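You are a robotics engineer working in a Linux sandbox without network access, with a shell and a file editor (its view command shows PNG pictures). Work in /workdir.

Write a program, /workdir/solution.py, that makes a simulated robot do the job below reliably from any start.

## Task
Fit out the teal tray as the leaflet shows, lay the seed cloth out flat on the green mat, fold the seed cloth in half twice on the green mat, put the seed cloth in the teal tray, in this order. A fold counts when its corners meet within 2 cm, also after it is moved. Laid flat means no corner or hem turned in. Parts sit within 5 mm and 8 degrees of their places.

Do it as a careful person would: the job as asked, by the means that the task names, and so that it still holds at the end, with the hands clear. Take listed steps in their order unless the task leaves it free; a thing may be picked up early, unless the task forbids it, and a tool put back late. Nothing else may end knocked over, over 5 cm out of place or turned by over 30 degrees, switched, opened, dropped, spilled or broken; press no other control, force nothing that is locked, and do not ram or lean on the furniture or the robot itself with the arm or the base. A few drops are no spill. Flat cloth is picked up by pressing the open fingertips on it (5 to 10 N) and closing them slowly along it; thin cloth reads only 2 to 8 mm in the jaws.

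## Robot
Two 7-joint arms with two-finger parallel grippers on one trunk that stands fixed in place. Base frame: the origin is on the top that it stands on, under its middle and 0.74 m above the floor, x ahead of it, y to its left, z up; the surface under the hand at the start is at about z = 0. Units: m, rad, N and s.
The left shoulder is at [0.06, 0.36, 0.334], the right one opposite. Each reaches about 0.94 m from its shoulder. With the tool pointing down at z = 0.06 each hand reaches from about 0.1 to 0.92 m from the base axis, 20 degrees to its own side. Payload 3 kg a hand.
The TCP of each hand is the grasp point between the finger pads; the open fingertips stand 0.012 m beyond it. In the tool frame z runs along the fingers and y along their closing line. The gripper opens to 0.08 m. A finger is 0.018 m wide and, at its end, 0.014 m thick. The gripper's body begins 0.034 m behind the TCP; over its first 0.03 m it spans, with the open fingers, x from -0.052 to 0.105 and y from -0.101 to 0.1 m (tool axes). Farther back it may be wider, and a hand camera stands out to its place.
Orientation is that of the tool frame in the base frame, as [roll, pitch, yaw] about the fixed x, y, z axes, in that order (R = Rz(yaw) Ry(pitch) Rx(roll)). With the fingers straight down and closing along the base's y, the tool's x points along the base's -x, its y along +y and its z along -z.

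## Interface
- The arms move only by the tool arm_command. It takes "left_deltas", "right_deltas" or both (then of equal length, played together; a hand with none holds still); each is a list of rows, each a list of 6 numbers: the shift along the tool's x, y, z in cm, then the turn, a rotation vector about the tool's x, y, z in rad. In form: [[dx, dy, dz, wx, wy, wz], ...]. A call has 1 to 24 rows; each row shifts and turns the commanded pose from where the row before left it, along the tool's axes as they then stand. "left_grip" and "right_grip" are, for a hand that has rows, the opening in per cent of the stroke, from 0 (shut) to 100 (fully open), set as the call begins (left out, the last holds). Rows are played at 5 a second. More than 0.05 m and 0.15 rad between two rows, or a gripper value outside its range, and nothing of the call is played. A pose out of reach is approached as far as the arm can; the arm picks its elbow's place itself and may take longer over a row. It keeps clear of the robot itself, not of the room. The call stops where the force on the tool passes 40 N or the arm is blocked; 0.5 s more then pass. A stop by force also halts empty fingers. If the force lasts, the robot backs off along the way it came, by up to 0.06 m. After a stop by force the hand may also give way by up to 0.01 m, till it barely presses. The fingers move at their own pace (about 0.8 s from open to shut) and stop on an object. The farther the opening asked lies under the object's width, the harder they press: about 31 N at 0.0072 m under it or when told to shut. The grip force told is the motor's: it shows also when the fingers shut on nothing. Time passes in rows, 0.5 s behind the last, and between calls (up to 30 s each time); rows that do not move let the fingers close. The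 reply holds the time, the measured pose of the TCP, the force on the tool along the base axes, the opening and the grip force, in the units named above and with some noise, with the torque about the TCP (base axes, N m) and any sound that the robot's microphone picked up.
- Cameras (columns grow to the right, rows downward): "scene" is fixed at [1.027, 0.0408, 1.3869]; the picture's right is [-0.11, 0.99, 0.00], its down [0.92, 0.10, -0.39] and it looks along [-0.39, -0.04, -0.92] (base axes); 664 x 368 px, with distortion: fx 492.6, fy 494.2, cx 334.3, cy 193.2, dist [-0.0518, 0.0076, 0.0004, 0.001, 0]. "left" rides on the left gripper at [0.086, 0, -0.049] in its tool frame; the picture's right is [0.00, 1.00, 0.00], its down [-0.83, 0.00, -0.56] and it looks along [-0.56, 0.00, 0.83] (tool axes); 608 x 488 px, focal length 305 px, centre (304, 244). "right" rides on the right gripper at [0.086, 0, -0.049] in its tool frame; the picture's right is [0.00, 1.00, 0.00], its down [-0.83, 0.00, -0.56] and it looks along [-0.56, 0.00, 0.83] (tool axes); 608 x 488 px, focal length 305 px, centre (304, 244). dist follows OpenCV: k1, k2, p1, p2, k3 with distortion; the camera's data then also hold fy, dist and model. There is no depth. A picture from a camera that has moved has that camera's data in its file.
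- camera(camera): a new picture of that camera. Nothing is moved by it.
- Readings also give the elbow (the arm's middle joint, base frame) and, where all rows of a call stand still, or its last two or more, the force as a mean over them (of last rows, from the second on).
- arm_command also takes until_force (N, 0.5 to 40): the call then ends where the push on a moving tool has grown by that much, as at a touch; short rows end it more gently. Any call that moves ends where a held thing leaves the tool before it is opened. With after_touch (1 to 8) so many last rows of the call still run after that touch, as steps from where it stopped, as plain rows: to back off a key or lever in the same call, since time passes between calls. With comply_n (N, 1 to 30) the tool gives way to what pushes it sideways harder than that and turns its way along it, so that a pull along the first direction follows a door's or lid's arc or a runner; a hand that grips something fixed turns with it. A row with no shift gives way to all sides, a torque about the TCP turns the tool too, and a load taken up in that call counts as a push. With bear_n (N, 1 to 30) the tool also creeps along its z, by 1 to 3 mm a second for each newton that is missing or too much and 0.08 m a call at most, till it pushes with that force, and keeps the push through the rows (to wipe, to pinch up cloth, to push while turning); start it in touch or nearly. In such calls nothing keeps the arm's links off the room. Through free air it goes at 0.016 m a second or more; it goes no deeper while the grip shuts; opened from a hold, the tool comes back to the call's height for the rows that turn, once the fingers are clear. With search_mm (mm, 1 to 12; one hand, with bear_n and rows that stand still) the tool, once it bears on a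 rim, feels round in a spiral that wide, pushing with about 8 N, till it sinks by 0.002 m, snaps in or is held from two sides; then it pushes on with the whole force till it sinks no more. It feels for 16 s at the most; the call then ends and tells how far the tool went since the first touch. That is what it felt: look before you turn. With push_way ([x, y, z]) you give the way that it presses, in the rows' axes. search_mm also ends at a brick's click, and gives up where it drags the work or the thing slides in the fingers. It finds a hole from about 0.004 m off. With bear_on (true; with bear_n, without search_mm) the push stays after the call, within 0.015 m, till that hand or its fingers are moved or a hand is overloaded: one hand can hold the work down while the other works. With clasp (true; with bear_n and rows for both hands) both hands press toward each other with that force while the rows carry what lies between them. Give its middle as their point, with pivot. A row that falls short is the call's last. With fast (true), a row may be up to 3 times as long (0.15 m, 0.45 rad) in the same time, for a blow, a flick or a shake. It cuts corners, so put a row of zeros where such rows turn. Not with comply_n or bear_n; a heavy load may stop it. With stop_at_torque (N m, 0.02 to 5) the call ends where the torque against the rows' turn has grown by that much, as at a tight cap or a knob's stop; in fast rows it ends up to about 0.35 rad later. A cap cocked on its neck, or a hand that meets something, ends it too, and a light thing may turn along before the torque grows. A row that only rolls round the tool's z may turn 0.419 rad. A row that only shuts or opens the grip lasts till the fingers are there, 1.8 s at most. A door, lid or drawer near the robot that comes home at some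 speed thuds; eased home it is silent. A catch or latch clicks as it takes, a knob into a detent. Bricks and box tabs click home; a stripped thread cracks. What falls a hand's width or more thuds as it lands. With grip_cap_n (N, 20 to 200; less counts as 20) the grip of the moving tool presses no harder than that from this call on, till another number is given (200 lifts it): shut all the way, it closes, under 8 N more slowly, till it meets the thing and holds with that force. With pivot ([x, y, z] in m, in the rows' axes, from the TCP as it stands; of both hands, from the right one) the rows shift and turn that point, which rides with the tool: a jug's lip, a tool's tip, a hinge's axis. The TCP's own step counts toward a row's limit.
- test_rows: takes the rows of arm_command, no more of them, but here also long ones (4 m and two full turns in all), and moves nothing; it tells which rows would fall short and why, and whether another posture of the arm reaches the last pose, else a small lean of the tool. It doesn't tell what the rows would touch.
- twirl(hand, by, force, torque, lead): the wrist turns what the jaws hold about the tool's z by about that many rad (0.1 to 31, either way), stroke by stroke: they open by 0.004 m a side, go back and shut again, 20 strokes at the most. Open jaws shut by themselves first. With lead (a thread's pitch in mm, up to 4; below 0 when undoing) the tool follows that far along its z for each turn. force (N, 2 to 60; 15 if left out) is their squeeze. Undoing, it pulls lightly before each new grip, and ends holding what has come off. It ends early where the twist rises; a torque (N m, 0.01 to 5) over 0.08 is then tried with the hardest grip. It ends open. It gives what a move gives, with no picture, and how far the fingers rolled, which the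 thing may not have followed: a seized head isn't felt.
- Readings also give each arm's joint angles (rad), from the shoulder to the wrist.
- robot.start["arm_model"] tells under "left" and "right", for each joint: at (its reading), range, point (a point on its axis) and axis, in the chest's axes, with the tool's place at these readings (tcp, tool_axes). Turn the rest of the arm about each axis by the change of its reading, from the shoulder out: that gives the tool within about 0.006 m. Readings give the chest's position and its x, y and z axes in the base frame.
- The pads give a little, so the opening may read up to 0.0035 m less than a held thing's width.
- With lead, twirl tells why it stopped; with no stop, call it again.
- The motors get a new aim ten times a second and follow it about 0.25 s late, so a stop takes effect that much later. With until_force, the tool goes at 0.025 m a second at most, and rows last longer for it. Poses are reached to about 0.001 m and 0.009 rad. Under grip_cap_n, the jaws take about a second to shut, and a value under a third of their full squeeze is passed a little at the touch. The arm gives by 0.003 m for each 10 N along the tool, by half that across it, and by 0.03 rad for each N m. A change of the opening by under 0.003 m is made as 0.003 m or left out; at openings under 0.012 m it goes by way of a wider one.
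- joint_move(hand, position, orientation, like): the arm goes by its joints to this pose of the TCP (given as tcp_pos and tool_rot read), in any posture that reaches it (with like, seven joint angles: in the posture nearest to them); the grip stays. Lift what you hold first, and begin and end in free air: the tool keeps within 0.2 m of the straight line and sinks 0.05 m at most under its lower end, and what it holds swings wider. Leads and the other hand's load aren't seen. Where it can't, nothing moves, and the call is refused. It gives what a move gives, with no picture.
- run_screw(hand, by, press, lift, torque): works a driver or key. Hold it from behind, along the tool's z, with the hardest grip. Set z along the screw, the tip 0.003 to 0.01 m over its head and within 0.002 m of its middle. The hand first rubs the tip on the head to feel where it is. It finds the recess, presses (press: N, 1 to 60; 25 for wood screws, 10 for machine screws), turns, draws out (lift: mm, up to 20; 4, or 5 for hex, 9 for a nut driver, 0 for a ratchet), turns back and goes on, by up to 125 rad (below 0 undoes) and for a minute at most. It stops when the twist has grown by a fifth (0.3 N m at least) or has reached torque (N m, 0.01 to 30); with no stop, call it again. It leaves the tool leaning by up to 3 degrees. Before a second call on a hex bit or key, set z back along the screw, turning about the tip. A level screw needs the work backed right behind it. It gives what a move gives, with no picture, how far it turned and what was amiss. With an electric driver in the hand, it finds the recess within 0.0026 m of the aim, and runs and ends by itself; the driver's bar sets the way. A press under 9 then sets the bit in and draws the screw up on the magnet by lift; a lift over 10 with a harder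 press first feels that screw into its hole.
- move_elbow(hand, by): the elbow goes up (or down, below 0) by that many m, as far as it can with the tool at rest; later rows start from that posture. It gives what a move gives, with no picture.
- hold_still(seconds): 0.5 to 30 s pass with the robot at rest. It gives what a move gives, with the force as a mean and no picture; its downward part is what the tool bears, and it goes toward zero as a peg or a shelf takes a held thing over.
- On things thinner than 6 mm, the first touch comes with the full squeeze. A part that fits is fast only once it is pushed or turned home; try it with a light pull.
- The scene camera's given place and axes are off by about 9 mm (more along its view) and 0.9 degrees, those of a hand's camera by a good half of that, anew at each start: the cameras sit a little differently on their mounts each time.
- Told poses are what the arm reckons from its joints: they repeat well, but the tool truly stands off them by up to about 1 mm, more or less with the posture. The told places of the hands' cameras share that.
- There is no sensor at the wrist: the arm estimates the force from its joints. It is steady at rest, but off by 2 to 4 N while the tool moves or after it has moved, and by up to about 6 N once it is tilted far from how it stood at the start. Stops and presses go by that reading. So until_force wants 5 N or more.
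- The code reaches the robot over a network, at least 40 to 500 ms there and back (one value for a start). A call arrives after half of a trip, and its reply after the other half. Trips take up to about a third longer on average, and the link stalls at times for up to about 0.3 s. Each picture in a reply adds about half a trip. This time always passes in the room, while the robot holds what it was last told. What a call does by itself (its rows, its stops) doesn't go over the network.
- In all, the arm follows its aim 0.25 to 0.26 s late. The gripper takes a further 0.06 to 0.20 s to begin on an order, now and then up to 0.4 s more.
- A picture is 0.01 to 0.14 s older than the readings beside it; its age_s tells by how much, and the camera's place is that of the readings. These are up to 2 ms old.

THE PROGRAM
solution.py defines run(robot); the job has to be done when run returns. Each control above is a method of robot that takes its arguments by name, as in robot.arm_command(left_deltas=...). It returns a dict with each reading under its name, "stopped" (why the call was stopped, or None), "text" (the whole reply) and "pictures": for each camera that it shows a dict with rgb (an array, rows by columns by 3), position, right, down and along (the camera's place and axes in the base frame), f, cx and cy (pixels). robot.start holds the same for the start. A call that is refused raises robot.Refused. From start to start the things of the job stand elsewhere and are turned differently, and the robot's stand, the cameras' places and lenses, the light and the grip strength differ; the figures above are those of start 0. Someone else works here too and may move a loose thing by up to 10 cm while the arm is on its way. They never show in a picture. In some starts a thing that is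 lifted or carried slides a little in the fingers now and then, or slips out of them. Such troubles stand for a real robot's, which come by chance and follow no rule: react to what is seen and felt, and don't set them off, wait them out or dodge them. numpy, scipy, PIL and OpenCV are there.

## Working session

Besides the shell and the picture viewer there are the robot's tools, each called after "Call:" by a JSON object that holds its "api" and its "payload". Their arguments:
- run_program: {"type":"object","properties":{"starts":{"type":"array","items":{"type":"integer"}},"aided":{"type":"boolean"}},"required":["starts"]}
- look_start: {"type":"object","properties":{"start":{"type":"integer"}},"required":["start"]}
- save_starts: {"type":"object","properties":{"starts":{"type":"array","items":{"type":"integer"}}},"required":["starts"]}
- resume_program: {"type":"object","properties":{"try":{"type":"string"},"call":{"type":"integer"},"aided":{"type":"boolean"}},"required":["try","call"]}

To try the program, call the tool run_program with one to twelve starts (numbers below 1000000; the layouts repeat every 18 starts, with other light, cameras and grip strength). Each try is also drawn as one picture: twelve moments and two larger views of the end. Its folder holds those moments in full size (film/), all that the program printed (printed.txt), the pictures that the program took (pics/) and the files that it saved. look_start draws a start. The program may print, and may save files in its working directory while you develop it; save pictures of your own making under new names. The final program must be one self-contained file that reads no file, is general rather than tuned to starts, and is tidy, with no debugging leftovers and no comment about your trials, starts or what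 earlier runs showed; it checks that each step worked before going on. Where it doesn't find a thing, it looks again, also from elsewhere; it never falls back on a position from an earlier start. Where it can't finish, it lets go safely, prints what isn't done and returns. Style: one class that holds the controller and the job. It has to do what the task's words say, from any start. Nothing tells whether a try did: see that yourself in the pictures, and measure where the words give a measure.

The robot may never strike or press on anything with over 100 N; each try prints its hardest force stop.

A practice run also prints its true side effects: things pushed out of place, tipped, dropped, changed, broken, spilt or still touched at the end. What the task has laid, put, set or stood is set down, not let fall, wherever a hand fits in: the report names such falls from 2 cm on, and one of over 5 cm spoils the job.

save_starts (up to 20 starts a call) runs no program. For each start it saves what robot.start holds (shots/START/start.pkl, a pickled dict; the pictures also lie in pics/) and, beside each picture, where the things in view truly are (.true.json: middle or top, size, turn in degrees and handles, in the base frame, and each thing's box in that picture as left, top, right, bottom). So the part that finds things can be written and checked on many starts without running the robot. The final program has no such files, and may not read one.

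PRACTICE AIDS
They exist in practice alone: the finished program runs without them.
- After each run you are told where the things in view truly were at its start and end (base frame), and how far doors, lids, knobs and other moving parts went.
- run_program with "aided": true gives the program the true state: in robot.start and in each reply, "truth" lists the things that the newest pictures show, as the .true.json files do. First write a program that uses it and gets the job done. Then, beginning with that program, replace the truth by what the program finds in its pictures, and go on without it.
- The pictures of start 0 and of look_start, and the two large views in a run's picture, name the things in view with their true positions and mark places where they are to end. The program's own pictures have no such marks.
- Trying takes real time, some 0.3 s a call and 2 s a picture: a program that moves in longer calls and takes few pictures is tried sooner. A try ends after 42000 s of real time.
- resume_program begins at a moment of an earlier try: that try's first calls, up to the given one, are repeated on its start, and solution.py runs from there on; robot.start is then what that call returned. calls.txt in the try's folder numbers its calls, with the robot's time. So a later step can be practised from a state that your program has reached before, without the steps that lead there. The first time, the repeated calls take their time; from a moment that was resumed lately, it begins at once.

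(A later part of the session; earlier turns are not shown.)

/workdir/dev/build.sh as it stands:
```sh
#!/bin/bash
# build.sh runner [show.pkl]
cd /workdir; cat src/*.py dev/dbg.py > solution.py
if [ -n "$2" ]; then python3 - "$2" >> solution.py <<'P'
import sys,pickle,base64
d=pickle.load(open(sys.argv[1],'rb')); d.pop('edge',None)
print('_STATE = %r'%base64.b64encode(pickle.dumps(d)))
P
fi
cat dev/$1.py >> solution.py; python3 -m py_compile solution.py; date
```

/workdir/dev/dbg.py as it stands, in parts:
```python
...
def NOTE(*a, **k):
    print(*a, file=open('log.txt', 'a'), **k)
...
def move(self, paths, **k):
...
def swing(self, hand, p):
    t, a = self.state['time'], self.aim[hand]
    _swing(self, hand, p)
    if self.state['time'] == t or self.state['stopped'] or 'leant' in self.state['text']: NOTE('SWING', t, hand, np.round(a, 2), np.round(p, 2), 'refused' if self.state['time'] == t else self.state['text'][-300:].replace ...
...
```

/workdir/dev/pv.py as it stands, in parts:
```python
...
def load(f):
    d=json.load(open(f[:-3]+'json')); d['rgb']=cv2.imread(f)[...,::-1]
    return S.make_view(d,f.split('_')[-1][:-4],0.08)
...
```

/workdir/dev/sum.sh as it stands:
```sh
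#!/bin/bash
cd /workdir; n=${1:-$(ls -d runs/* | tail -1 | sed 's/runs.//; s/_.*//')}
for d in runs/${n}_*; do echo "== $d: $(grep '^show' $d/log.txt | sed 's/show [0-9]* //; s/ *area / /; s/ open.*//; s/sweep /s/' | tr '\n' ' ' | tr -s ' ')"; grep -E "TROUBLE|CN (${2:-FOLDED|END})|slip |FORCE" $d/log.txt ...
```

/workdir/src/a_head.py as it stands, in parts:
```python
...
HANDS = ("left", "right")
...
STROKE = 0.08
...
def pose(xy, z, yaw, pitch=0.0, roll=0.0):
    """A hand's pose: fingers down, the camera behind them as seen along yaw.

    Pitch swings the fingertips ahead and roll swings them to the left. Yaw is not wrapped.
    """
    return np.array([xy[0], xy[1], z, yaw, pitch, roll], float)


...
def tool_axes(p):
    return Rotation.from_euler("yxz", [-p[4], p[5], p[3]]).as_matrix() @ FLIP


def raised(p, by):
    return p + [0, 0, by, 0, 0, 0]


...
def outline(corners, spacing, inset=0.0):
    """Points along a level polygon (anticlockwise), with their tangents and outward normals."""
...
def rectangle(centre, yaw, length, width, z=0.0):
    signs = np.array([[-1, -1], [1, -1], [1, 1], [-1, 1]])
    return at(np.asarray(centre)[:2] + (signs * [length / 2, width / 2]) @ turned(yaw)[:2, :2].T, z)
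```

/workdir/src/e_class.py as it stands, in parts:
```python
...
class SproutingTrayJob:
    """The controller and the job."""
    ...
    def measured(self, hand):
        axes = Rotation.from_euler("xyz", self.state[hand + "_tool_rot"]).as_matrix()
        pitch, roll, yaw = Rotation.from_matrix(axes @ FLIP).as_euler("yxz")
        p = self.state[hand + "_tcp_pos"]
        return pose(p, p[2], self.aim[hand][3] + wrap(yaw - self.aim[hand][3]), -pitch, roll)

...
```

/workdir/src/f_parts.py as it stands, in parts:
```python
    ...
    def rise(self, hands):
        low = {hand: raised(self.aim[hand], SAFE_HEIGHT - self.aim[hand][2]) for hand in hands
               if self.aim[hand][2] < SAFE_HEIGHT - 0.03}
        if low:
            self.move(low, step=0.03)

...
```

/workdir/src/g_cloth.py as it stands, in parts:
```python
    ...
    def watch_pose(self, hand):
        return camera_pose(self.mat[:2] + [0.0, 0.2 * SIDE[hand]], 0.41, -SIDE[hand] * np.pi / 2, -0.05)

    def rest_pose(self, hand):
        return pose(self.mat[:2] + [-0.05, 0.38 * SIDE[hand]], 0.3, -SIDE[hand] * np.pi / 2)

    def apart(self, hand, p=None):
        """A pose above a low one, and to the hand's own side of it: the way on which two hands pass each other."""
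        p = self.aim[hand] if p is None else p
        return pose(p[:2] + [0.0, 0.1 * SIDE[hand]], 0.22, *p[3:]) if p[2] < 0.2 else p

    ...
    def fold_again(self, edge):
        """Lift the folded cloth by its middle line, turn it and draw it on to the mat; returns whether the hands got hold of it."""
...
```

```bash
cd /workdir; dev/sum.sh 148 2>&1 | cut -c1-330; for d in runs/148_*; do grep -E "ELBOW|SWING|LEANT|blocked" $d/log.txt | sed -E 's/ +/ /g' | cut -c1-200 | head -5 | sed "s|^|${d##*_} |"; done
```

```text
== runs/148_start101:  0.13 0.32 0.31 0.31 0.50 0.36 0.32 0.24 0.26 0.71 V[open] 0.98 FLAT 0.5 0.99 fold 0.99 fold 0.50 take 0.26 end 0.24 
TROUBLE a lath could not be taken
   CN FOLDED [[620,-99,5],[619,-101,1],[619,215,1],[619,213,5]] pairs 4 5 all 316 0.01
   CN FOLDED [[653,-41,1],[663,-38,5],[662,-45,5],[657,-44,11]] pairs 7 8 all 11 0.014
   CN END [[605,297,17],[613,303,18],[613,298,18],[605,298,24]] pairs 5 7 all 11 0.049
== runs/148_start104:  0.15 0.21 0.31 s0.91 s0.90 V[open] 1.00 FLAT 5.8 1.01 1.01 V[open] 1.00 FLAT 0.8 1.02 fold 1.02 fold 0.52 take 0.27 end 0.24 
   CN FOLDED [[619,-150,6],[618,164,5],[618,167,4],[620,-149,1]] pairs 3 5 all 317 0.011
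   CN FOLDED [[652,-88,1],[648,-93,9],[659,-91,12],[658,-86,5]] pairs 7 9 all 13 0.017
   CN END [[581,248,17],[574,248,24],[586,248,27],[585,252,20]] pairs 6 8 all 12 0.051
== runs/148_start107:  0.12 0.35 s0.89 s0.89 s0.91 s0.90 s0.90 V[open] 0.97 0.98 V[open] 1.00 FLAT 1.8 1.01 fold 1.01 fold 0.51 0.17 0.23 0.45 0.51 0.24 s0.84 s0.84 s0.86 s0.86 s0.86 s0.86 0.86 V[open] 1.00 FLAT 1.3 1.01 fold 1.01 fold 0.51 0.17 0.18 0.36 0.36 0.44 s0.84 s0.84 s0.94 s0.94 V[open] 0.95 s0.95 s0.96 0.96 V[open] 0.
   CN FOLDED [[620,-104,1],[620,-104,3],[621,209,2],[620,210,1]] pairs 2 2 all 314 0.007
TROUBLE a hand could not get to its place
   CN FOLDED [[618,-104,10],[621,208,3],[620,217,1],[619,-100,1]] pairs 9 10 all 321 0.01
TROUBLE a hand could not get to its place
   CN FOLDED [[619,-104,10],[621,206,3],[620,216,1],[620,-103,1]] pairs 9 10 all 320 0.011
   CN FOLDED [[651,-41,1],[662,-33,5],[673,-30,6],[664,-36,2]] pairs 5 11 all 25 0.017
TROUBLE the cloth's corners do not meet
== runs/148_start112:  0.12 0.34 0.36 0.44 0.42 0.56 V[open] 0.97 s0.99 s0.99 0.99 V[open] 0.96 s0.99 s0.99 s0.99 0.99 V[open] 1.00 FLAT 1.0 1.00 fold 1.01 fold 0.51 take 0.26 end 0.24 
TROUBLE what was held slipped from the fingers
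   CN FOLDED [[620,214,3],[622,-98,2],[620,-100,1],[620,215,1]] pairs 2 3 all 315 0.01
   CN FOLDED [[663,-38,6],[656,-34,2],[663,-34,2],[665,-37,4]] pairs 3 4 all 10 0.014
   CN END [[610,312,21],[606,314,18],[611,317,17],[613,313,19]] pairs 4 5 all 7 0.048
== runs/148_start116:  0.13 0.28 0.30 0.76 s0.90 s0.90 s0.90 s0.90 0.90 V[open] 0.99 FLAT 2.1 1.01 fold 1.01 fold 0.52 take 0.26 end 0.24 
TROUBLE what was held slipped from the fingers
   CN FOLDED [[622,163,11],[619,162,7],[621,-154,1],[620,-152,5]] pairs 5 5 all 317 0.011
   CN FOLDED [[660,-87,13],[663,-83,10],[665,-85,4],[655,-82,1]] pairs 6 7 all 14 0.013
   CN END [[605,255,29],[608,258,25],[608,257,20],[601,256,17]] pairs 5 6 all 13 0.046
== runs/148_start17:  0.13 0.30 s0.88 s0.88 s0.87 s0.87 0.87 V[open] 1.01 s1.01 1.01 V[open] 1.01 FLAT 0.4 1.01 fold 1.01 fold 0.51 take 0.26 end 0.25 
TROUBLE a lath could not be taken
   CN FOLDED [[619,-101,1],[619,-100,3],[618,213,3],[617,213,1]] pairs 2 2 all 314 0.009
   CN FOLDED [[665,-36,5],[658,-35,3],[665,-38,8],[666,-36,7]] pairs 2 2 all 9 0.014
   CN END [[591,287,21],[585,286,20],[590,287,24],[593,288,23]] pairs 3 3 all 9 0.045
== runs/148_start35:  0.13 0.32 s0.91 s0.91 s0.92 s0.92 s0.93 V[open] 0.95 0.95 V[open] 0.99 FLAT 5.4 1.01 1.01 V[open] 1.01 FLAT 1.1 1.02 fold 1.02 fold 0.51 take 0.26 end 0.25 
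TROUBLE what was held slipped from the fingers
TROUBLE what was held slipped from the fingers
   CN FOLDED [[619,-104,1],[620,-103,3],[620,214,3],[619,212,1]] pairs 2 3 all 318 0.008
   CN FOLDED [[664,-33,3],[652,-33,4],[663,-34,9],[662,-30,4]] pairs 4 6 all 12 0.015
   CN END [[593,293,21],[586,292,22],[592,294,28],[592,295,22]] pairs 2 6 all 9 0.041
== runs/148_start65:  0.13 0.33 s0.93 s0.94 s0.94 V[open] 0.97 0.98 V[open] 1.00 FLAT 0.4 1.01 fold 1.01 fold 0.51 take 0.26 end 0.25 0.52 0.53 s0.92 s0.92 s0.91 s0.93 0.92 V[open] 0.99 FLAT -1.2 1.01 fold 1.01 fold 0.51 take 0.26 end 0.25 
TROUBLE what was held slipped from the fingers
   CN FOLDED [[620,-102,2],[621,-101,1],[620,216,1],[621,211,4]] pairs 2 6 all 318 0.008
   CN FOLDED [[657,-35,2],[667,-32,5],[669,-33,6],[663,-35,8]] pairs 2 6 all 13 0.012
   CN END [[627,311,17],[635,328,20],[636,321,20],[629,320,24]] pairs 7 8 all 19 0.045
TROUBLE the cloth does not lie within the tray
   CN FOLDED [[621,-103,1],[615,-101,4],[622,213,6],[618,214,1]] pairs 6 7 all 317 0.012
   CN FOLDED [[662,-36,5],[654,-33,2],[660,-36,10],[661,-31,6]] pairs 5 5 all 10 0.014
   CN END [[604,293,22],[598,293,20],[602,296,25],[604,300,21]] pairs 5 6 all 9 0.037
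== runs/148_start96:  0.12 0.32 0.27 0.65 0.87 V[open] 1.00 FLAT 1.0 1.01 fold 1.01 fold 0.51 take 0.26 end 0.25 
TROUBLE what was held slipped from the fingers
   CN FOLDED [[621,163,6],[620,-151,6],[620,-154,1],[620,163,4]] pairs 2 6 all 317 0.011
   CN FOLDED [[663,-87,9],[653,-82,1],[665,-85,3],[666,-82,11]] pairs 6 7 all 16 0.016
   CN END [[616,257,25],[610,258,17],[620,259,19],[620,260,26]] pairs 5 7 all 14 0.047
== runs/148_start99:  0.15 0.32 0.32 0.78 V[open] 0.99 FLAT 1.8 1.01 fold 1.00 fold 0.51 take 0.26 end 0.24 
TROUBLE what was held slipped from the fingers
TROUBLE what was held slipped from the fingers
TROUBLE what was held slipped from the fingers
TROUBLE what was held slipped from the fingers
   CN FOLDED [[619,-151,1],[620,-147,2],[620,162,9],[618,167,1]] pairs 4 10 all 318 0.01
   CN FOLDED [[663,-89,4],[654,-84,2],[661,-91,11],[667,-87,5]] pairs 5 8 all 14 0.015
   CN END [[601,267,18],[592,265,17],[597,266,27],[603,270,20]] pairs 4 9 all 12 0.046
start104 ELBOW 766.9 left [-0.66 0.94 1.21 1.93 -0.74 0.78 -0.73] [0.3229, 0.4659, 0.496] [ 0.63 0.06 0.18 -1.57 0.38 0. ]
start104 ELBOW 778.9 left [-0.67 0.75 1.07 2.3 -1.05 0.35 -0.43] [0.297, 0.455, 0.537] [ 0.53 0.06 0.13 -1.57 0.38 0.15]
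start104 ELBOW 782.0 left [-1.19 0.51 1.86 2.1 -0.55 1.29 -0.67] [0.183, 0.4542, 0.6221] [ 0.51 0.12 0.36 -1.57 -0.05 0. ]
start107 ELBOW 1727.5 left [-0.86 1.12 1.36 1.98 -0.97 0.9 -0.67] [0.3121, 0.5279, 0.457] [ 0.63 0.11 0.18 -1.57 0.38 0. ]
start107 ELBOW 1731.1 left [-0.55 1.34 1.14 1.49 -1.2 0.7 -0.84] [0.3679, 0.4609, 0.3739] [ 0.78 0.11 0.1 -1.57 0.38 0.3 ]
start107 ELBOW 1735.5 left [-0.77 1.09 0.97 2.23 -1.58 0.42 -0.25] [0.3241, 0.522, 0.4378] [ 0.53 0.11 0.03 -1.57 0.38 0.15]
start107 ELBOW 1737.0 left [-0.77 1.09 0.97 2.23 -1.57 0.42 -0.25] [0.3241, 0.5222, 0.437] [ 0.53 0.11 0.03 -1.57 0.38 0.15]
start107 ELBOW 1738.4 left [-0.96 0.98 1.24 2.35 -1.31 0.54 -0.39] [0.2829, 0.5409, 0.4892] [ 0.53 0.11 0.13 -1.57 0.38 0.15]
start112 ELBOW 1086.1 left [-0.85 1.11 1.35 1.97 -0.95 0.9 -0.7 ] [0.3131, 0.5249, 0.4579] [ 0.63 0.11 0.18 -1.57 0.38 0. ]
start112 ELBOW 1090.0 left [-0.54 1.32 1.12 1.49 -1.18 0.68 -0.85] [0.3681, 0.459, 0.3771] [ 0.79 0.11 0.1 -1.57 0.38 0.3 ]
start112 ELBOW 1094.6 left [-0.76 1.08 0.96 2.23 -1.54 0.4 -0.26] [0.325, 0.517, 0.442] [ 0.53 0.11 0.03 -1.57 0.38 0.15]
start112 ELBOW 1096.3 left [-0.76 1.08 0.96 2.23 -1.54 0.4 -0.26] [0.325, 0.517, 0.442] [ 0.53 0.11 0.03 -1.57 0.38 0.15]
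start112 ELBOW 1097.8 left [-0.94 0.94 1.22 2.35 -1.26 0.51 -0.41] [0.283, 0.534, 0.4969] [ 0.53 0.11 0.13 -1.57 0.38 0.15]
start65 ELBOW 1087.9 left [-0.85 1.1 1.35 1.98 -0.94 0.89 -0.7 ] [0.3117, 0.5239, 0.461] [ 0.63 0.11 0.18 -1.57 0.38 0. ]
start65 ELBOW 1091.4 left [-0.53 1.31 1.11 1.49 -1.16 0.67 -0.87] [0.369, 0.456, 0.3799] [ 0.79 0.11 0.1 -1.57 0.38 0.3 ]
start65 ELBOW 1095.8 left [-0.74 1.07 0.95 2.23 -1.54 0.39 -0.26] [0.326, 0.5141, 0.4449] [ 0.53 0.11 0.03 -1.57 0.38 0.15]
start65 ELBOW 1097.1 left [-0.74 1.07 0.95 2.22 -1.54 0.39 -0.26] [0.326, 0.514, 0.444] [ 0.53 0.11 0.03 -1.57 0.38 0.15]
start65 ELBOW 1098.5 left [-0.93 0.93 1.22 2.35 -1.26 0.49 -0.42] [0.2829, 0.5311, 0.501] [ 0.53 0.11 0.13 -1.57 0.38 0.15]
start96 ELBOW 827.0 left [-0.67 0.93 1.21 1.95 -0.74 0.76 -0.74] [0.3201, 0.468, 0.4989] [ 0.63 0.06 0.18 -1.57 0.38 0. ]
start96 ELBOW 838.4 left [-0.67 0.74 1.06 2.31 -1.02 0.33 -0.45] [0.2939, 0.4528, 0.5408] [ 0.53 0.06 0.13 -1.57 0.38 0.15]
start96 ELBOW 841.5 left [-1.2 0.52 1.88 2.11 -0.55 1.28 -0.66] [0.182, 0.4571, 0.6212] [ 0.51 0.12 0.36 -1.57 -0.05 0. ]
start99 ELBOW 960.1 left [-0.67 0.94 1.21 1.94 -0.75 0.77 -0.72] [0.321, 0.467, 0.4982] [ 0.63 0.06 0.18 -1.57 0.38 0. ]
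start99 ELBOW 972.1 left [-0.66 0.74 1.06 2.31 -1.03 0.32 -0.44] [0.295, 0.4519, 0.541] [ 0.53 0.06 0.13 -1.57 0.38 0.15]
start99 ELBOW 975.2 left [-1.2 0.52 1.88 2.11 -0.55 1.28 -0.66] [0.182, 0.4571, 0.6211] [ 0.51 0.12 0.36 -1.57 -0.05 0. ]
```

```bash
cd /workdir && sed -n 300,515p src/g_cloth.py
```

```text
            areas.append(shape.area)
            stuck = len(areas) > 7 or (len(areas) > 3 and max(areas[-4:]) < min(0.65, areas[-4] + 0.05))
            grips = self.whole_hem(shape) if shape.area > 0.7 and not stuck and not self.misses else None
            grips = grips or (self.choose_pair(edge, held) if shape.area > 0.19 and not stuck else None)
            grips = grips or self.choose_tip(edge)
            SHOW(self, edge, {h: g.pose for h, g in grips.items()})
            if not self.pinch(grips):
                continue
            self.misses = []
            try:
                held = self.spread() if len(grips) == 2 else self.trail(*grips)
            except Trouble:
                LOG('slip', self)
                held = self.recover_cloth()
            if len(held) < 2:
                areas = []
        raise Trouble("the cloth would not lie flat")

    def recover_cloth(self):
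        """After a slip or a stop, trail the cloth out with a hand that still holds it, or at least set it down on the mat."""
        holding = [hand for hand in HANDS if self.holds(hand) and self.width(hand) < 0.02]
        if holding:
            hand = min(holding, key=self.width)
            self.stay([OTHER[hand]], 1, opening=STROKE)
            with suppress(Trouble):
                return self.trail(hand)
            self.set_down(hand)
        self.let_go(HANDS)
        return []

    # ------------------------------------------------------------ folding the cloth

    def fold_once(self, edge):
        """Lift the cloth by both ends of its middle line till the halves hang together, and draw it on to the mat.

        Returns whether the hands got hold of it.
        """
        corners = hem_crossings(edge)
        left, right = (hem_of(corners, SIDE[hand] * np.pi / 2).middle for hand in HANDS)
        middle, line = (left + right) / 2, heading(left - right)
        reach = (edge[np.abs(cross(way(line), edge - middle)) < 0.015] - middle) @ way(line)
        middle = middle + (reach.max() + reach.min()) / 2 * way(line)
        span = np.ptp(reach) - 0.04

        def through(*stops):
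            return {hand: [leaning(self.mat[:2] + [ahead, SIDE[hand] * span / 2], z, -SIDE[hand] * np.pi / 2, lean)
                           for ahead, z, lean in stops] for hand in HANDS}

        grips = {hand: plain_grip(middle + SIDE[hand] * span / 2 * way(line), line - np.pi * (hand == "left")) for hand in HANDS}
        SHOW(self, edge, {h: g.pose for h, g in grips.items()}, 'fold')
        if not self.can_pinch(grips):
            raise Trouble("the cloth lies out of reach for the first fold")
        if not self.pinch(grips, tries=3):
            return False
        CN(self, 'pinched')
        self.carry({hand: raised(self.aim[hand], 0.06) for hand in HANDS}, step=0.015)
        self.carry(through((0.12, 0.2, 0.0), (0.25, 0.19, 0.3), (0.25, 0.11, 0.3)), step=0.02, rest=2)
        CN(self, 'up')
        self.carry(through((0.2, 0.075, 0.3), (0.02, 0.035, 0.0), (-0.03, 0.022, 0.0)), step=0.015)
        CN(self, 'laid')
        self.let_go(HANDS)
        return True

    def take_ridge(self, edge):
        """Get hold of the once folded cloth at both ends of its middle line; returns whether that worked.

        The left hand raises the middle of the spine. Both layers then stand up together in a ridge,
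        which the right hand takes from its sides, without pressing on the table.
        """
        spine, hems = (hem_of(hem_crossings(edge), facing).middle for facing in (np.pi, 0.0))
        line = heading(hems - spine)
        grip = plain_grip(spine + 0.011 * way(line), line, pitch=0.36)
        for pitch in (0.5, 0.45, 0.4, 0.35):
            astride = pose(spine + 0.122 * way(line), 0.029, line + np.pi, pitch)
            if in_reach("right", astride):
                break
        SHOW(self, edge, {'left': grip.pose, 'right': astride}, 'fold')
        if not (self.can_press("left", grip.pose, grip.opening) and in_reach("right", astride)):
            raise Trouble("the cloth lies out of reach for the second fold")
        if not self.pinch({"left": grip}, tries=3):
            return False
        self.carry({"left": pose(grip.pose, 0.07, line, 0.5)}, step=0.01, rest=1)
        self.move({"right": [self.apart("right", astride), backed(astride, 0.1), backed(astride, 0.035)]}, opening=RIDGE_OPENING, rest=1)
        self.move({"right": astride}, step=0.012, rest=1)
        HEMV(self, 'astride')
        for gap in closing(RIDGE_OPENING)[1:]:
            self.stay(["right"], 2, opening=gap)
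        LOG('lifted', self); HEMV(self, 'pinched')
        if self.width("right") < FOUR_LAYERS:
            self.let_go(["right"])
            self.move({"left": grip.pose}, step=0.015)
            self.let_go(["left"])
            return False
        return True

    def fold_again(self, edge):
        """Lift the folded cloth by its middle line, turn it and draw it on to the mat; returns whether the hands got hold of it."""
        if not self.take_ridge(edge):
            return False
        left, right = self.aim["left"], self.aim["right"]
        middle, span, turn = (left + right)[:2] / 2, np.linalg.norm((left - right)[:3]) - 0.001, left[3] + np.pi / 2

        def both(point, z, yaw=0.0, lean=0.0, lying=0.0):
            poses = {hand: leaning(point + SIDE[hand] * span / 2 * left_of(way(yaw)), z, yaw - SIDE[hand] * np.pi / 2, lean)
                     + [0, 0, 0, 0, pitch, 0] for hand, pitch in zip(HANDS, (0.38, 0.3))}
            poses["left"][:3] += RIDGE_DEPTH * np.array([-lying, 0.0, 1 - lying])
            return poses

        def through(*stops):
            return {hand: [both(*stop)[hand] for stop in stops] for hand in HANDS}

        def ahead(by):
            return self.mat[:2] + [by, 0.0]

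        top = middle + [0.035, -0.5 * middle[1]]
        self.carry(through((middle, 0.065, turn), (middle, 0.13, turn), (top, 0.175, turn)), step=0.014, rest=1)
        NOTE('   J', np.round(self.state['left_joint angles'], 2), np.round(self.state['right_joint angles'], 2))
        self.carry(through(*((top + k * (ahead(0.12) - top), 0.175, (1 - k) * turn) for k in np.linspace(0, 1, 9)[1:])),
                   step=0.02, rest=3)
        FULL(self, 'turned', 'right')
        self.carry(through((ahead(0.275), 0.175, 0.0, 0.3), (ahead(0.275), 0.095, 0.0, 0.3)), step=0.02, rest=2)
        self.carry(through((ahead(0.2), 0.065, 0.0, 0.3, 0.3), (ahead(0.08), 0.035, 0.0, 0.2, 0.8), (ahead(0.03), 0.027, 0.0, 0.15, 1.0)),
                   step=0.015)
        LOG('laid', self); CN(self, 'laid')
        self.let_go(HANDS)
        return True

    def fold(self, edge):
        """Fold the flat cloth twice, so that its middle ends as the rear left corner; returns its outline."""
        NOTE('   skew %.1f' % (1000 * skew_of(edge)))
        for folds, make in ((1, self.fold_once), (2, self.fold_again)):
            for _ in range(GIVE_UP):
                made = make(edge)
                edge = self.see_cloth()
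                CN(self, 'FOLDED' if made else 'MISSED', 0, False)
                if made or not (lies_flat(shape_of(edge), 0.018) or is_folded(edge, 1)):
                    break
            if not is_folded(edge, folds):
                SHOW(self, edge, {}, 'BAD')
                raise Trouble("a fold did not come out square")
        return edge

    # ------------------------------------------------------------ putting the cloth in the tray

    def take_stack(self):
        """Take the folded cloth by its closed corner, which points to the left and the rear."""
        for _ in range(GIVE_UP):
            edge = self.see_cloth()
            corners = hem_crossings(edge)
            corner = corners[np.argmax(corners @ way(2.0))]
            inward = unit(corners.mean(0) - corner)
            grip = plain_grip(corner + 0.02 * inward, heading(inward), edge, opening=WIDE_OPENING)
            SHOW(self, edge, {'left': grip.pose}, 'take')
            if self.room_at(grip.pose, grip.opening) > 0.003 and self.pinch({"left": grip}, 0.002):
                return
        raise Trouble("the folded cloth could not be picked up")

    def stow(self):
        """Draw the folded cloth over the rim and into the tray, its closed corner first; returns its outline there.

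        The hand leans over the cloth, which keeps the layers from rising in a cone and shifting.
        """
        def in_tray(x, y, z, yaw, roll=0.0):
            return beside(self.tray, (x, y), z) + [0, 0, 0, yaw, -0.6, roll]

        for _ in range(GIVE_UP):
            self.see_tray("left")
            self.take_stack()
            CN(self, 'taken')
            self.carry({"left": [raised(self.aim["left"], 0.01), in_tray(0.06, -0.16, 0.054, -1.5)]}, step=0.015, rest=1)
            if self.tray_stayed("left"):
                break
            self.let_go(["left"])
        else:
            raise Trouble("the tray would not stay in its place")
        CN(self, 'near', 0, False)
        self.carry({"left": [in_tray(0.08, -0.07, 0.054, -1.55), in_tray(0.06, -0.022, 0.051, -1.3),
                             in_tray(0.01, 0.021, 0.05, -1.0, -0.05), in_tray(-0.055, 0.062, 0.05, -0.55, -0.15)]}, step=0.015, rest=1)
        LOG('stowed', self, ['left']); CN(self, 'stowed')
        self.let_go(["left"])
        edge = self.see_cloth_in_tray()
        CN(self, 'END', 0, False); self._views = self._views[-1:] * 2; SHOW(self, edge, {}, 'end', 0.25)
        if edge is None or np.abs((edge - self.tray[:2]) @ turned(self.tray[3])[:2, :2]).max() > TRAY[0] / 2 - 0.008:
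            raise Trouble("the cloth does not lie within the tray")
        NOTE('   in tray', is_folded(edge, 2), np.round(1000 * (hem_crossings(edge) - self.tray[:2]) @ turned(self.tray[3])[:2, :2]).tolist())
        return edge

    def see_cloth_in_tray(self):
        """The outline of what lies of the cloth over the tray, or None."""
        self.move({"left": self.aim["left"]}, opening=STROKE)
        self.see_tray("left")
        self.travel("left", camera_pose(beside(self.tray, (0.0, 0.02), 0.0), 0.3, self.tray[3] - np.pi / 2, -0.3))
        return outline_in_tray(self.look("left"), self.tray)

    def unfold(self):
        """Take the cloth by its top layer, wherever it lies, and trail it out on the mat."""
        if any(0.0008 < self.width(hand) < 0.02 for hand in HANDS) and self.recover_cloth():
            return
        for attempt in range(GIVE_UP):
            edge = self.see_cloth_in_tray()
            if edge is not None and area_of(edge) > 0.012:
                seat = min(SLOTS[1:3], key=lambda slot: abs(slot + 0.026 - cross(way(self.tray[3]), edge.mean(0) - self.tray[:2])))
                hand, place = "left", beside(self.tray, (0.025 - 0.01 * attempt, seat), 0.0)
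                grip = plain_grip(place, self.tray[3] - np.pi / 2, opening=HEM_OPENING + 0.012 * attempt)
                grip.pose[2] += TRAY_FLOOR + LATH[2] + 0.006
            else:
                edge = self.see_cloth()
                corner = edge[np.argmax(edge @ way(-np.pi / 4))]
                hand, place = "right", corner + (0.04 + 0.015 * attempt) * unit(edge.mean(0) - corner)
                grip = plain_grip(place, np.pi / 2)
                if not self.can_press(hand, grip.pose, grip.opening):
                    return
            if self.pinch({hand: grip}):
                self.move({hand: raised(self.aim[hand], 0.2)}, step=0.025)
                self.recover_cloth()
                return
```

```bash
cd /workdir && grep -B9 -m2 "TROUBLE a hand" runs/148_start107/log.txt | sed -E 's/ +/ /g' | cut -c1-520; echo; grep -B22 "TROUBLE the cloth does not lie" runs/148_start65/log.txt | sed -E 's/ +/ /g' | cut -c1-170
```

```text
 744.6 pinch l [474 56 16] F[-4 -1 9] w3.8 g30 | r [ 458 -324 299] F[ 1 -1 0] w80.2 g0 | rt975
 746.7 lifted l [474 57 29] F[-2 -2 1] w3.4 g30 | r [ 458 -324 299] F[ 1 -1 -1] w80.2 g0 | rt981
 CN astride [[595,-85,1],[596,-85,4],[593,191,2],[592,191,1]] pairs 1 3 all 276 0.073
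 767.1 lifted l [474 56 70] F[-3 -1 0] w3.4 g30 | r [586 54 29] F[ 2 -1 0] w4.6 g30 | rt1036
 CN pinched [[600,-73,1],[601,-73,4],[599,174,2],[598,175,1]] pairs 2 3 all 248 0.073
 J [-1.36 -0.36 2.07 2.4 0.21 0.28 0.58] [ 0.52 0.74 0.04 1.35 0.14 1.31 -2.62]
 CN turned [[611,-33,35],[603,-29,41],[618,-28,41],[611,-19,34]] pairs 10 11 all 15 0.193
 777.1 SHORT left [ 0.785 0.115 0.103 -1.571 0.38 0.3 ] off 112 [-2.53 -0.53 2.82 1.81 0.78 0.69 -1.82] [0.2621, 0.2509, 0.5669] || left hand out of reach, approached as far as the arm can: row 5 (row 5: the arm would meet the other arm; short by 0.019 m and 0.035 rad) left joints allow a turn about the tool's z of: [1.745, -0.175] right joints allow a turn about the tool's z of: [0.0, -2.967]
 777.1 SHORT right [ 0.785 -0.002 0.095 1.571 0.3 -0.3 ] off 99 [ 0.6 0.69 -0.15 1.57 0.47 0.63 -1.45] [0.285, -0.2221, 0.5258] || left hand out of reach, approached as far as the arm can: row 5 (row 5: the arm would meet the other arm; short by 0.019 m and 0.035 rad) left joints allow a turn about the tool's z of: [1.745, -0.175] right joints allow a turn about the tool's z of: [0.0, -2.967]
TROUBLE a hand could not get to its place
--
show 29 fold area 0.51 open 0.50
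1191.5 pressed l [476 55 16] F[-3 -2 2] w43.7 g0 | r [ 459 -324 300] F[1 1 0] w80.2 g0 | rt1830
1199.2 pinch l [474 56 16] F[-2 -1 6] w6.1 g4 | r [ 459 -324 300] F[1 1 0] w80.2 g0 | rt1847
1201.3 lifted l [473 56 27] F[-4 -2 0] w6.1 g4 | r [ 459 -324 300] F[1 1 0] w80.2 g0 | rt1853
 CN astride [[589,-90,10],[592,195,3],[591,203,1],[590,-88,1]] pairs 8 9 all 293 0.073
1221.0 lifted l [474 55 70] F[-4 -2 -1] w6.1 g3 | r [584 55 29] F[-1 -1 0] w3.4 g30 | rt1901
 CN pinched [[597,-72,10],[599,174,3],[599,182,1],[598,-70,1]] pairs 8 9 all 254 0.073
 J [-1.34 -0.38 2.06 2.39 0.23 0.3 0.58] [ 0.47 0.74 0.12 1.34 0.08 1.32 -2.61]
1228.5 SHORT left [ 0.63 0.115 0.183 -1.571 0.38 0. ] off 25 [-2.46 -0.3 2.85 2.15 0.73 0.58 -1.48] [0.2059, 0.2709, 0.6119] || left hand out of reach, approached as far as the arm can: row 14 (row 14: the arm would meet the other arm; short by 0.006 m and 0.052 rad) left joints allow a turn about the tool's z of: [2.094, -0.524] right joints allow a turn about the tool's z of: [0.175, -2.793]
TROUBLE a hand could not get to its place

 CN laid [[657,-35,2],[667,-32,5],[669,-33,6],[663,-35,8]] pairs 2 6 all 13 0.041
 unwind left [-2.01 0.23 2.47 2.2 -0.2 1.15 -1.02] [ 0.41 -0.18 0. 2.21 -0.05 1.13 -1.14] [ 1. -0. -1. -2. 2. 0.]
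 CN FOLDED [[657,-35,2],[667,-32,5],[669,-33,6],[663,-35,8]] pairs 2 6 all 13 0.012
 box [160. 165.] 0.963
 blunt 4.1
 tray [536. 370.4] -6.7 ([0.536, 0.37, 0.016], 83.0)
 shape [151. 158. 150. 158.] [110. 121. 123. 102.] [ 0. 0. 0. -0.]
 corners [[657, -35, 2], [667, -32, 5], [669, -33, 6], [663, -35, 8]] sides [ 8. 11. 2. 7.] 0.27 0.012
show 12 take area 0.26 open 0.27
 708.4 lowered l [528 111 13] F[1 2 1] w69.7 g0 | rt1002
 722.8 pinch l [528 111 13] F[1 1 1] w4.2 g36 | r [ 461 -325 300] F[ 1 0 -2] w79.8 g0 | rt1042
 724.8 lifted l [528 111 28] F[1 1 1] w4.2 g35 | r [ 461 -325 300] F[ 1 0 -2] w79.8 g0 | rt1047
 CN taken [[656,-28,2],[665,-24,4],[667,-25,5],[661,-27,7]] pairs 2 6 all 12 0.043
 stayed [ 0.8 -0.1 -0. ] 0.6
 CN near [[595,29,1],[604,27,3],[605,25,5],[599,27,7]] pairs 3 6 all 11 0.062
 732.8 stowed l [489 438 50] F[ 1 1 -1] w3.8 g35 | rt1086
 CN stowed [[627,311,17],[635,328,20],[636,322,20],[629,321,23]] pairs 6 8 all 19 0.057
 tray [535.9 370.5] -6.7 ([0.536, 0.37, 0.016], 83.0)
 CN END [[627,311,17],[635,328,20],[636,321,20],[629,320,24]] pairs 7 8 all 19 0.045
 shape [147. 153. 165. 148.] [108. 92. 109. 116.] [5. 2. 0. 0.]
 corners [[627, 311, 17], [635, 328, 20], [636, 321, 20], [629, 320, 24]] sides [12. 19. 7. 8.] 0.26 0.045
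show 13 end area 0.25 open 0.26
TROUBLE the cloth does not lie within the tray
```

```bash
cd /workdir && grep -H "^   J " runs/1[3-4][0-9]_*/log.txt | sed -E 's/runs.//; s/.log.txt://; s/ +/ /g; s/\] \[.*/]/' | paste - - | column -t -s $'\t' | cut -c1-150; grep -l "would meet the other arm" runs/1[2-4][0-9]_*/log.txt | tr '\n' ' '
```

```text
runs/123_start67/log.txt runs/123_start69/log.txt runs/128_start70/log.txt runs/129_start72/log.txt runs/129_start74/log.txt runs/129_start76/log.txt runs/129_start77/log.txt runs/129_start80/log.txt runs/129_start83/log.txt runs/136_start86/log.txt runs/136_start90/log.txt runs/136_start94/log.txt runs/148_start107/log.txt bash: column: command not found
```

```bash
cd /workdir && grep -H "^   J " runs/1[3-4][0-9]_*/log.txt | sed -E 's/runs.//; s/_start/_/; s/.log.txt://; s/ +/ /g; s/\] \[.*/]/' | paste - - | cut -c1-150; echo; grep -H "would meet the other arm" runs/1[2-4][0-9]_*/log.txt | grep -v "^[^ ]* *[0-9.]* SHORT right.*left hand out" | sed -E 's/runs.//; s/_start/_/; s/.log.txt://; s/ +/ /g; s/\|\| (left|right).*/\1/' | cut -c1-170
```

```text
135_70 J [ 0.47 0. 0.14 -0.01 0.36 0. ]	135_70 J [ 0.47 0. 0.05 -0.01 0.36 0. ]
135_70 J [ 0.47 0. 0.02 -0.01 0.36 0. ]	135_70 J [ 0.48 0.01 0.02 -0.01 0.36 -0. ]
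135_70 J [ 0.48 0. 0.02 -0.01 0.36 -0. ]	135_70 J [ 0.48 0. 0.02 -0. 0.36 0. ]
135_70 J [ 0.47 0. 0.02 -0.01 0.36 -0. ]	135_70 J [ 0.47 0.01 0.02 -0. 0.35 0. ]
135_70 J [ 0.47 0.01 0.02 -0.01 0.37 0. ]	135_70 J [ 0.47 0. 0.02 -0. 0.36 0. ]
135_70 J [ 0.47 0. 0.02 -0. 0.36 0. ]	135_70 J [ 0.47 0. 0.03 -0. 0.35 0. ]
135_70 J [ 0.47 0. 0.07 -0.01 0.5 0. ]	135_70 J [ 0.47 0. 0.07 -0.01 0.5 0. ]
135_70 J [ 0.47 0. 0.07 -0.01 0.5 0. ]	135_70 J [ 0.47 0. 0.07 -0.01 0.5 0. ]
135_70 J [ 0.47 0. 0.07 -0.01 0.5 0. ]	135_70 J [ 0.47 0. 0.07 -0.01 0.5 0. ]
135_70 J [ 0.47 0. 0.07 -0.01 0.5 0. ]	135_70 J [ 0.47 0. 0.07 -0.01 0.5 0. ]
135_70 J [ 0.47 0. 0.07 -0.01 0.5 0. ]	135_70 J [ 0.47 0. 0.07 -0.01 0.5 0. ]
135_70 J [ 0.47 0. 0.07 -0.01 0.5 0. ]	135_70 J [ 0.47 0. 0.18 -0.01 0.38 0. ]
135_70 J [ 0.63 0.06 0.18 -1.57 0.38 0. ]	135_70 J [ 0.78 0.06 0.1 -1.57 0.38 0.3 ]
135_70 J [ 0.53 0.06 0.03 -1.57 0.38 0.15]	135_70 J [ 0.53 0.06 0.03 -1.57 0.38 0.15]
135_70 J [ 0.53 0.06 0.13 -1.57 0.38 0.15]	135_70 J [ 0.51 0.12 0.36 -1.57 -0.05 0. ]
136_84 J [ 0.69 0.29 0.06 2.17 -0.62 0.48 1.28]	136_85 J [ 0.21 0.24 0.48 2.28 -0.82 0.47 1.36]
136_86 J [ 0.2 0.24 0.48 2.28 -0.83 0.48 1.37]	136_86 J [ 0.36 0.22 0.32 2.29 -0.77 0.43 1.32]
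136_87 J [ 0.26 0.23 0.41 2.28 -0.79 0.46 1.34]	136_88 J [-0.08 0.31 0.77 2.25 -0.95 0.54 1.44]
136_89 J [-0.5 0.44 1.16 2.29 -1.18 0.66 1.53]	136_89 J [-0.48 0.42 1.14 2.3 -1.15 0.64 1.52]
136_91 J [ 0.04 0.27 0.65 2.27 -0.89 0.51 1.41]	136_92 J [-0.44 0.38 1.09 2.3 -1.11 0.6 1.48]
136_93 J [ 0.41 0.22 0.27 2.3 -0.75 0.43 1.32]	136_93 J [ 0. 0.27 0.68 2.27 -0.9 0.52 1.42]
136_94 J [-0.49 0.44 1.16 2.29 -1.17 0.66 1.53]	136_95 J [ 0.54 0.3 0.22 2.16 -0.7 0.51 1.33]
136_95 J [ 0.5 0.3 0.26 2.16 -0.73 0.51 1.36]	148_101 J [-1.35 -0.38 2.07 2.39 0.19 0.3 0.63]
148_104 J [-0.04 0.28 0.73 2.27 -0.92 0.53 1.42]	148_107 J [-1.36 -0.36 2.07 2.4 0.21 0.28 0.58]
148_107 J [-1.34 -0.38 2.06 2.39 0.23 0.3 0.58]	148_107 J [-0.5 0.44 1.17 2.3 -1.18 0.66 1.54]
148_112 J [-0.47 0.41 1.13 2.3 -1.14 0.62 1.51]	148_116 J [ 0.22 0.24 0.46 2.28 -0.81 0.47 1.35]
148_17 J [-1.41 -0.33 2.11 2.4 0.08 0.28 0.69]	148_35 J [-1.4 -0.34 2.1 2.39 0.11 0.29 0.67]
148_65 J [-1.44 -0.33 2.13 2.4 0.05 0.29 0.71]	148_65 J [-0.46 0.4 1.11 2.29 -1.14 0.62 1.51]
148_96 J [-0.02 0.28 0.7 2.27 -0.92 0.51 1.42]	148_99 J [-0.03 0.28 0.71 2.26 -0.92 0.52 1.42]

123_671213.8 SHORT left [ 0.444 0.156 0.142 -0.834 0. 0. ] off 12 [ 0.25 -0. 0.22 2.63 0. 0.52 -0.36] [0.132, 0.3229, 0.6501] left
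123_671215.1 SHORT left [ 0.444 0.156 0.047 -0.834 0. 0. ] off 95 [ 0.25 0.02 0.22 2.63 -0. 0.49 -0.36] [0.1389, 0.3209, 0.6482] left
123_69 747.1 SHORT left [ 0.448 0.166 0.142 -1.099 0. 0. ] off 8 [-0.07 0. 0.52 2.63 -0.01 0.51 -0.64] [0.136, 0.3241, 0.65] left
123_69 750.4 SHORT left [ 0.448 0.166 0.047 -1.099 0. 0. ] off 57 [-0.96 0.59 1.27 2.54 -1.02 0.68 0.07] [0.238, 0.475, 0.5819] left
128_70 401.5 SHORT left [ 0.438 0.152 0.142 -0.023 0. 0. ] off 9 [-0.09 0. 0.58 2.63 0. 0.51 0.46] [0.1329, 0.3211, 0.65] left
129_72 859.3 SHORT left [ 0.54 0.076 0.38 -1.571 0. 0. ] off 182 [-0.01 0.15 0.52 2.27 -0.11 0.74 -0.55] [0.179, 0.32, 0.635] left
129_741183.6 SHORT left [ 0.629 0.114 0.183 -1.571 0.38 0. ] off 43 [-2.37 -0.26 2.79 2.23 0.78 0.51 -1.43] [0.19, 0.272, 0.6201] left
129_761418.8 SHORT left [ 0.454 0.18 0.142 -0.131 0. 0. ] off 10 [0.04 0. 0.37 2.63 0.01 0.51 0.28] [0.136, 0.327, 0.6501] left
129_771036.9 SHORT left [ 0.463 -0.022 0.022 -0.58 0. 0. ] off 10 [ 0.72 0.56 0.04 2.17 -0.04 0.41 0.21] [0.2371, 0.2021, 0.5581] left
129_771787.3 SHORT left [ 0.533 -0.034 0.142 -1.406 0. 0. ] off 32 [ 0.47 0.39 0.2 2.02 -0.12 0.75 -0.67] [0.2258, 0.258, 0.596] left
129_771789.0 SHORT left [ 0.533 -0.034 0.047 -1.406 0. 0. ] off 115 [ 0.47 0.39 0.2 2.02 -0.12 0.74 -0.67] [0.2259, 0.257, 0.596] left
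129_80 644.4 SHORT left [ 0.416 0.081 0.142 -0.315 0. 0. ] off 30 [ 0.45 -0.02 0.17 2.6 0.01 0.56 0.31] [0.1221, 0.3138, 0.651] left
129_80 645.8 SHORT left [ 0.416 0.081 0.047 -0.315 0. 0. ] off 84 [ 0.46 0.08 0.17 2.6 -0.02 0.47 0.34] [0.15, 0.3001, 0.6419] left
129_80 653.2 SHORT left [ 0.51 0.121 0.357 -1.571 -0.05 0. ] off 162 [-0.45 -0.33 1.1 2.53 0.41 0.81 0.02] [0.0312, 0.2639, 0.6449] left
129_801768.5 SHORT left [ 0.462 0.139 0.142 -0.552 0. 0. ] off 12 [ 0.27 0.06 0.21 2.55 -0.02 0.53 -0.04] [0.1499, 0.3171, 0.6451] left
129_801772.0 SHORT left [ 0.462 0.139 0.047 -0.552 0. 0. ] off 59 [-0.89 0.72 1.28 2.46 -1.1 0.79 0.69] [0.2639, 0.487, 0.555] left
129_831685.0 SHORT left [ 0.63 0.113 0.183 -1.571 0.38 0. ] off 43 [-2.37 -0.26 2.79 2.23 0.76 0.51 -1.42] [0.191, 0.2711, 0.6201] left
129_831960.3 SHORT left [ 0.63 0.113 0.183 -1.571 0.38 0. ] off 54 [-2.19 -0.25 2.64 2.27 0.82 0.48 -1.35] [0.1781, 0.2621, 0.6221] left
136_86 779.9 SHORT left [ 0.531 0.115 0.142 -0.535 0. 0. ] off 9 [ 0.49 0.23 -0.02 2.3 0. 0.61 -0.07] [0.195, 0.29, 0.6229] left
136_901163.4 SHORT left [ 0.474 0.158 0.022 -0.667 0. 0. ] off 19 [ 0.18 0.39 0.22 2.5 -0.29 0.27 -0. ] [0.2481, 0.308, 0.5959] left
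136_901179.1 SHORT left [ 0.459 0.141 0.126 -0.667 -0.004 0.002] off 11 [ 0.65 0.16 -0.14 2.55 0.05 0.44 -0.2 ] [0.17, 0.291, 0.6341] left
136_94 204.0 SHORT left [0.446 0.16 0.142 0.001 0. 0. ] off 17 [ 0.01 -0.02 0.44 2.63 0.02 0.52 0.44] [0.129, 0.3241, 0.651] left
136_94 205.4 SHORT left [0.446 0.16 0.047 0.001 0. 0. ] off 105 [ 0.01 -0.01 0.44 2.63 0.02 0.52 0.44] [0.1299, 0.324, 0.6508] left
136_94 212.9 SHORT left [ 0.51 0.171 0.357 -1.571 -0.05 0. ] off 123 [ 1.36 -0.38 -0.91 2.55 -0.39 0.87 0.73] [0.1089, 0.4429, 0.646] left
148_107 777.1 SHORT left [ 0.785 0.115 0.103 -1.571 0.38 0.3 ] off 112 [-2.53 -0.53 2.82 1.81 0.78 0.69 -1.82] [0.2621, 0.2509, 0.5669] left
148_1071228.5 SHORT left [ 0.63 0.115 0.183 -1.571 0.38 0. ] off 25 [-2.46 -0.3 2.85 2.15 0.73 0.58 -1.48] [0.2059, 0.2709, 0.6119] left
```

```bash
cd /workdir && cat > dev/r_elbow.py <<'E'

def run(robot):
    job = SproutingTrayJob(robot)
    job.mat = np.array([0.51, 0.055, 0.0, 0.38])
    g = globals(); g['SHOW'] = g['HEMV'] = g['FULL'] = g['CN'] = lambda *a, **k: None
    job.width = lambda hand: 0.004
    J = lambda: np.round(job.state['left_joint angles'], 2)
    def gather(grips):
        job.move({h: raised(gr.pose, 0.012) for h, gr in grips.items()}, rest=1); NOTE('   at pinch', J(), job.state['left_elbow'])
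    job.gather = gather
    carry = job.carry
    def logged(paths, **k):
        try: carry(paths, **k)
        finally: NOTE('     ', J(), job.state['left_elbow'], 'off %.1f' % (1000 * np.linalg.norm((job.measured('left') - np.atleast_2d(paths['left'])[-1])[:3])), 'REACH' * ('out of reach' in job.state['text']), round(job.state['time'], 1))
    job.carry = logged
    for wind, fix in ((-0.4, 0), (0.0, 0), (0.4, 0), (0.0, 1), (0.4, 1)):
        NOTE('wind', wind, 'fix', fix)
        job.move({h: [job.apart(h), job.watch_pose(h)] for h in HANDS}, opening=STROKE)
        for h in HANDS: job.swing(h, job.watch_pose(h))
        p = job.watch_pose('left'); like = np.array(job.state['left_joint angles']) + [-wind, 0, wind, 0, 0, 0, 0]
        jm = lambda p, like: robot.joint_move(hand='left', position=p[:3].tolist(), like=[float(v) for v in like], orientation=Rotation.from_matrix(tool_axes(p)).as_euler('xyz').tolist())
        job.state = jm(p, like); NOTE('   start', J())
        if fix:
            job.move({'right': job.rest_pose('right')})
            p = pose((0.474, 0.155), 0.22, 0.0, 0.36)
            job.state = jm(p, [-0.5, 0.44, 1.16, 2.29, -1.18, 0.66, 1.53]); job.aim['left'] = p; NOTE('   fixed', J(), job.state['left_elbow'])
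        edge = outline(rectangle((0.5415, 0.055), 0.0, 0.157, 0.313), 100)[0][:, :2]
        try: job.fold_again(edge)
        except Trouble as e: NOTE('TROUBLE', e)
    job.rise(HANDS)
E
dev/build.sh r_elbow; python3 - <<'E'
import pickle
d=pickle.load(open('/workdir/shots/0/start.pkl','rb'))
m=d['arm_model']['left']; print({k:(v if k!='joints' else None) for k,v in m.items()} if isinstance(m,dict) else m); print(m.get('joints'))
E
```

```text
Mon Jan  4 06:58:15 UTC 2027
{'at': [0.23108, -0.07487, 0.08482, 2.36178, 0.00855, 0.85399, 0.30962], 'range': [[-2.86234, 2.86234], [-1.72788, 1.72788], [-2.86234, 2.86234], [0.10472, 3.03687], [-2.86234, 2.86234], [-0.57596, 3.12414], [-3.64774, 2.07694]], 'point': [[0.06, 0.36, 0.0], [0.06, 0.36, 0.0], [0.037, 0.3654, 0.3151], [0.1152, 0.3398, 0.3213], [0.4423, 0.2342, 0.1314], [0.4423, 0.2342, 0.1314], [0.5262, 0.2074, 0.0244]], 'axis': [[0.0, 0.0, -1.0], [0.229, 0.9734, 0.0], [0.0728, -0.0171, -0.9972], [0.3105, 0.9506, 0.0063], [-0.7182, 0.2302, 0.6567], [0.3052, 0.9523, -0.0001], [-0.0003, 0.0002, 1.0]], 'slides': [False, False, False, False, False, False, False], 'tcp': [0.5262, 0.2073, -0.0756], 'tool_axes': [[-1.0, 0.0005, -0.0003], [0.0005, 1.0, -0.0002], [0.0003, -0.0002, -1.0]]}
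None
```

Call:
{"api": "run_program", "payload": {"starts": [17], "aided": true}}

```text
start 17: the program ran to its end; ended at 273 s after 121 calls; force stops 0; side effects: none; picture: runs/149_start17/film.png
truly, at the start (base frame, m): teal tray middle [0.522, 0.37, 0.016], turned 86.0 degrees; bamboo lath middle [0.461, -0.39, 0.012], turned -86.0 degrees; bamboo lath middle [0.539, -0.297, 0.022], turned 95.0 degrees; bamboo lath middle [0.535, -0.243, 0.022], turned 95.0 degrees; bamboo lath middle [0.529, -0.156, 0.006], turned -85.0 degrees; white seed label middle [0.366, -0.255, 0.049], turned 95.0 degrees; seed cloth middle [0.513, 0.03, 0.025], its own corners [[0.621, 0.017, 0.031], [0.548, 0.04, 0.001], [0.424, 0.037, 0.001], [0.541, 0.002, 0.033]], 15% lying open; green mat top [0.51, 0.055, 0.0], turned 90.0 degrees; teal tray top [0.529, 0.37, 0.016], turned 86.0 degrees; parts board middle [0.507, -0.273, 0.014], turned 95.0 degrees; leaflet middle [0.189, 0.063, 0.133], turned 84.0 degrees
truly, at the end (base frame, m): teal tray middle [0.522, 0.37, 0.016], turned 86.0 degrees; bamboo lath middle [0.461, -0.39, 0.012], turned -86.0 degrees; bamboo lath middle [0.539, -0.297, 0.022], turned 95.0 degrees; bamboo lath middle [0.535, -0.243, 0.022], turned 95.0 degrees; bamboo lath middle [0.529, -0.156, 0.006], turned -85.0 degrees; seed cloth middle [0.618, -0.048, 0.017], its own corners [[0.534, -0.035, 0.003], [0.69, -0.058, 0.001], [0.676, 0.027, 0.001], [0.538, -0.025, 0.004]], 24% lying open; green mat top [0.51, 0.055, 0.0], turned 90.0 degrees; teal tray top [0.529, 0.37, 0.016], turned 86.0 degrees; parts board middle [0.507, -0.273, 0.014], turned 95.0 degrees; leaflet middle [0.189, 0.063, 0.133], turned 84.0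 degrees
```

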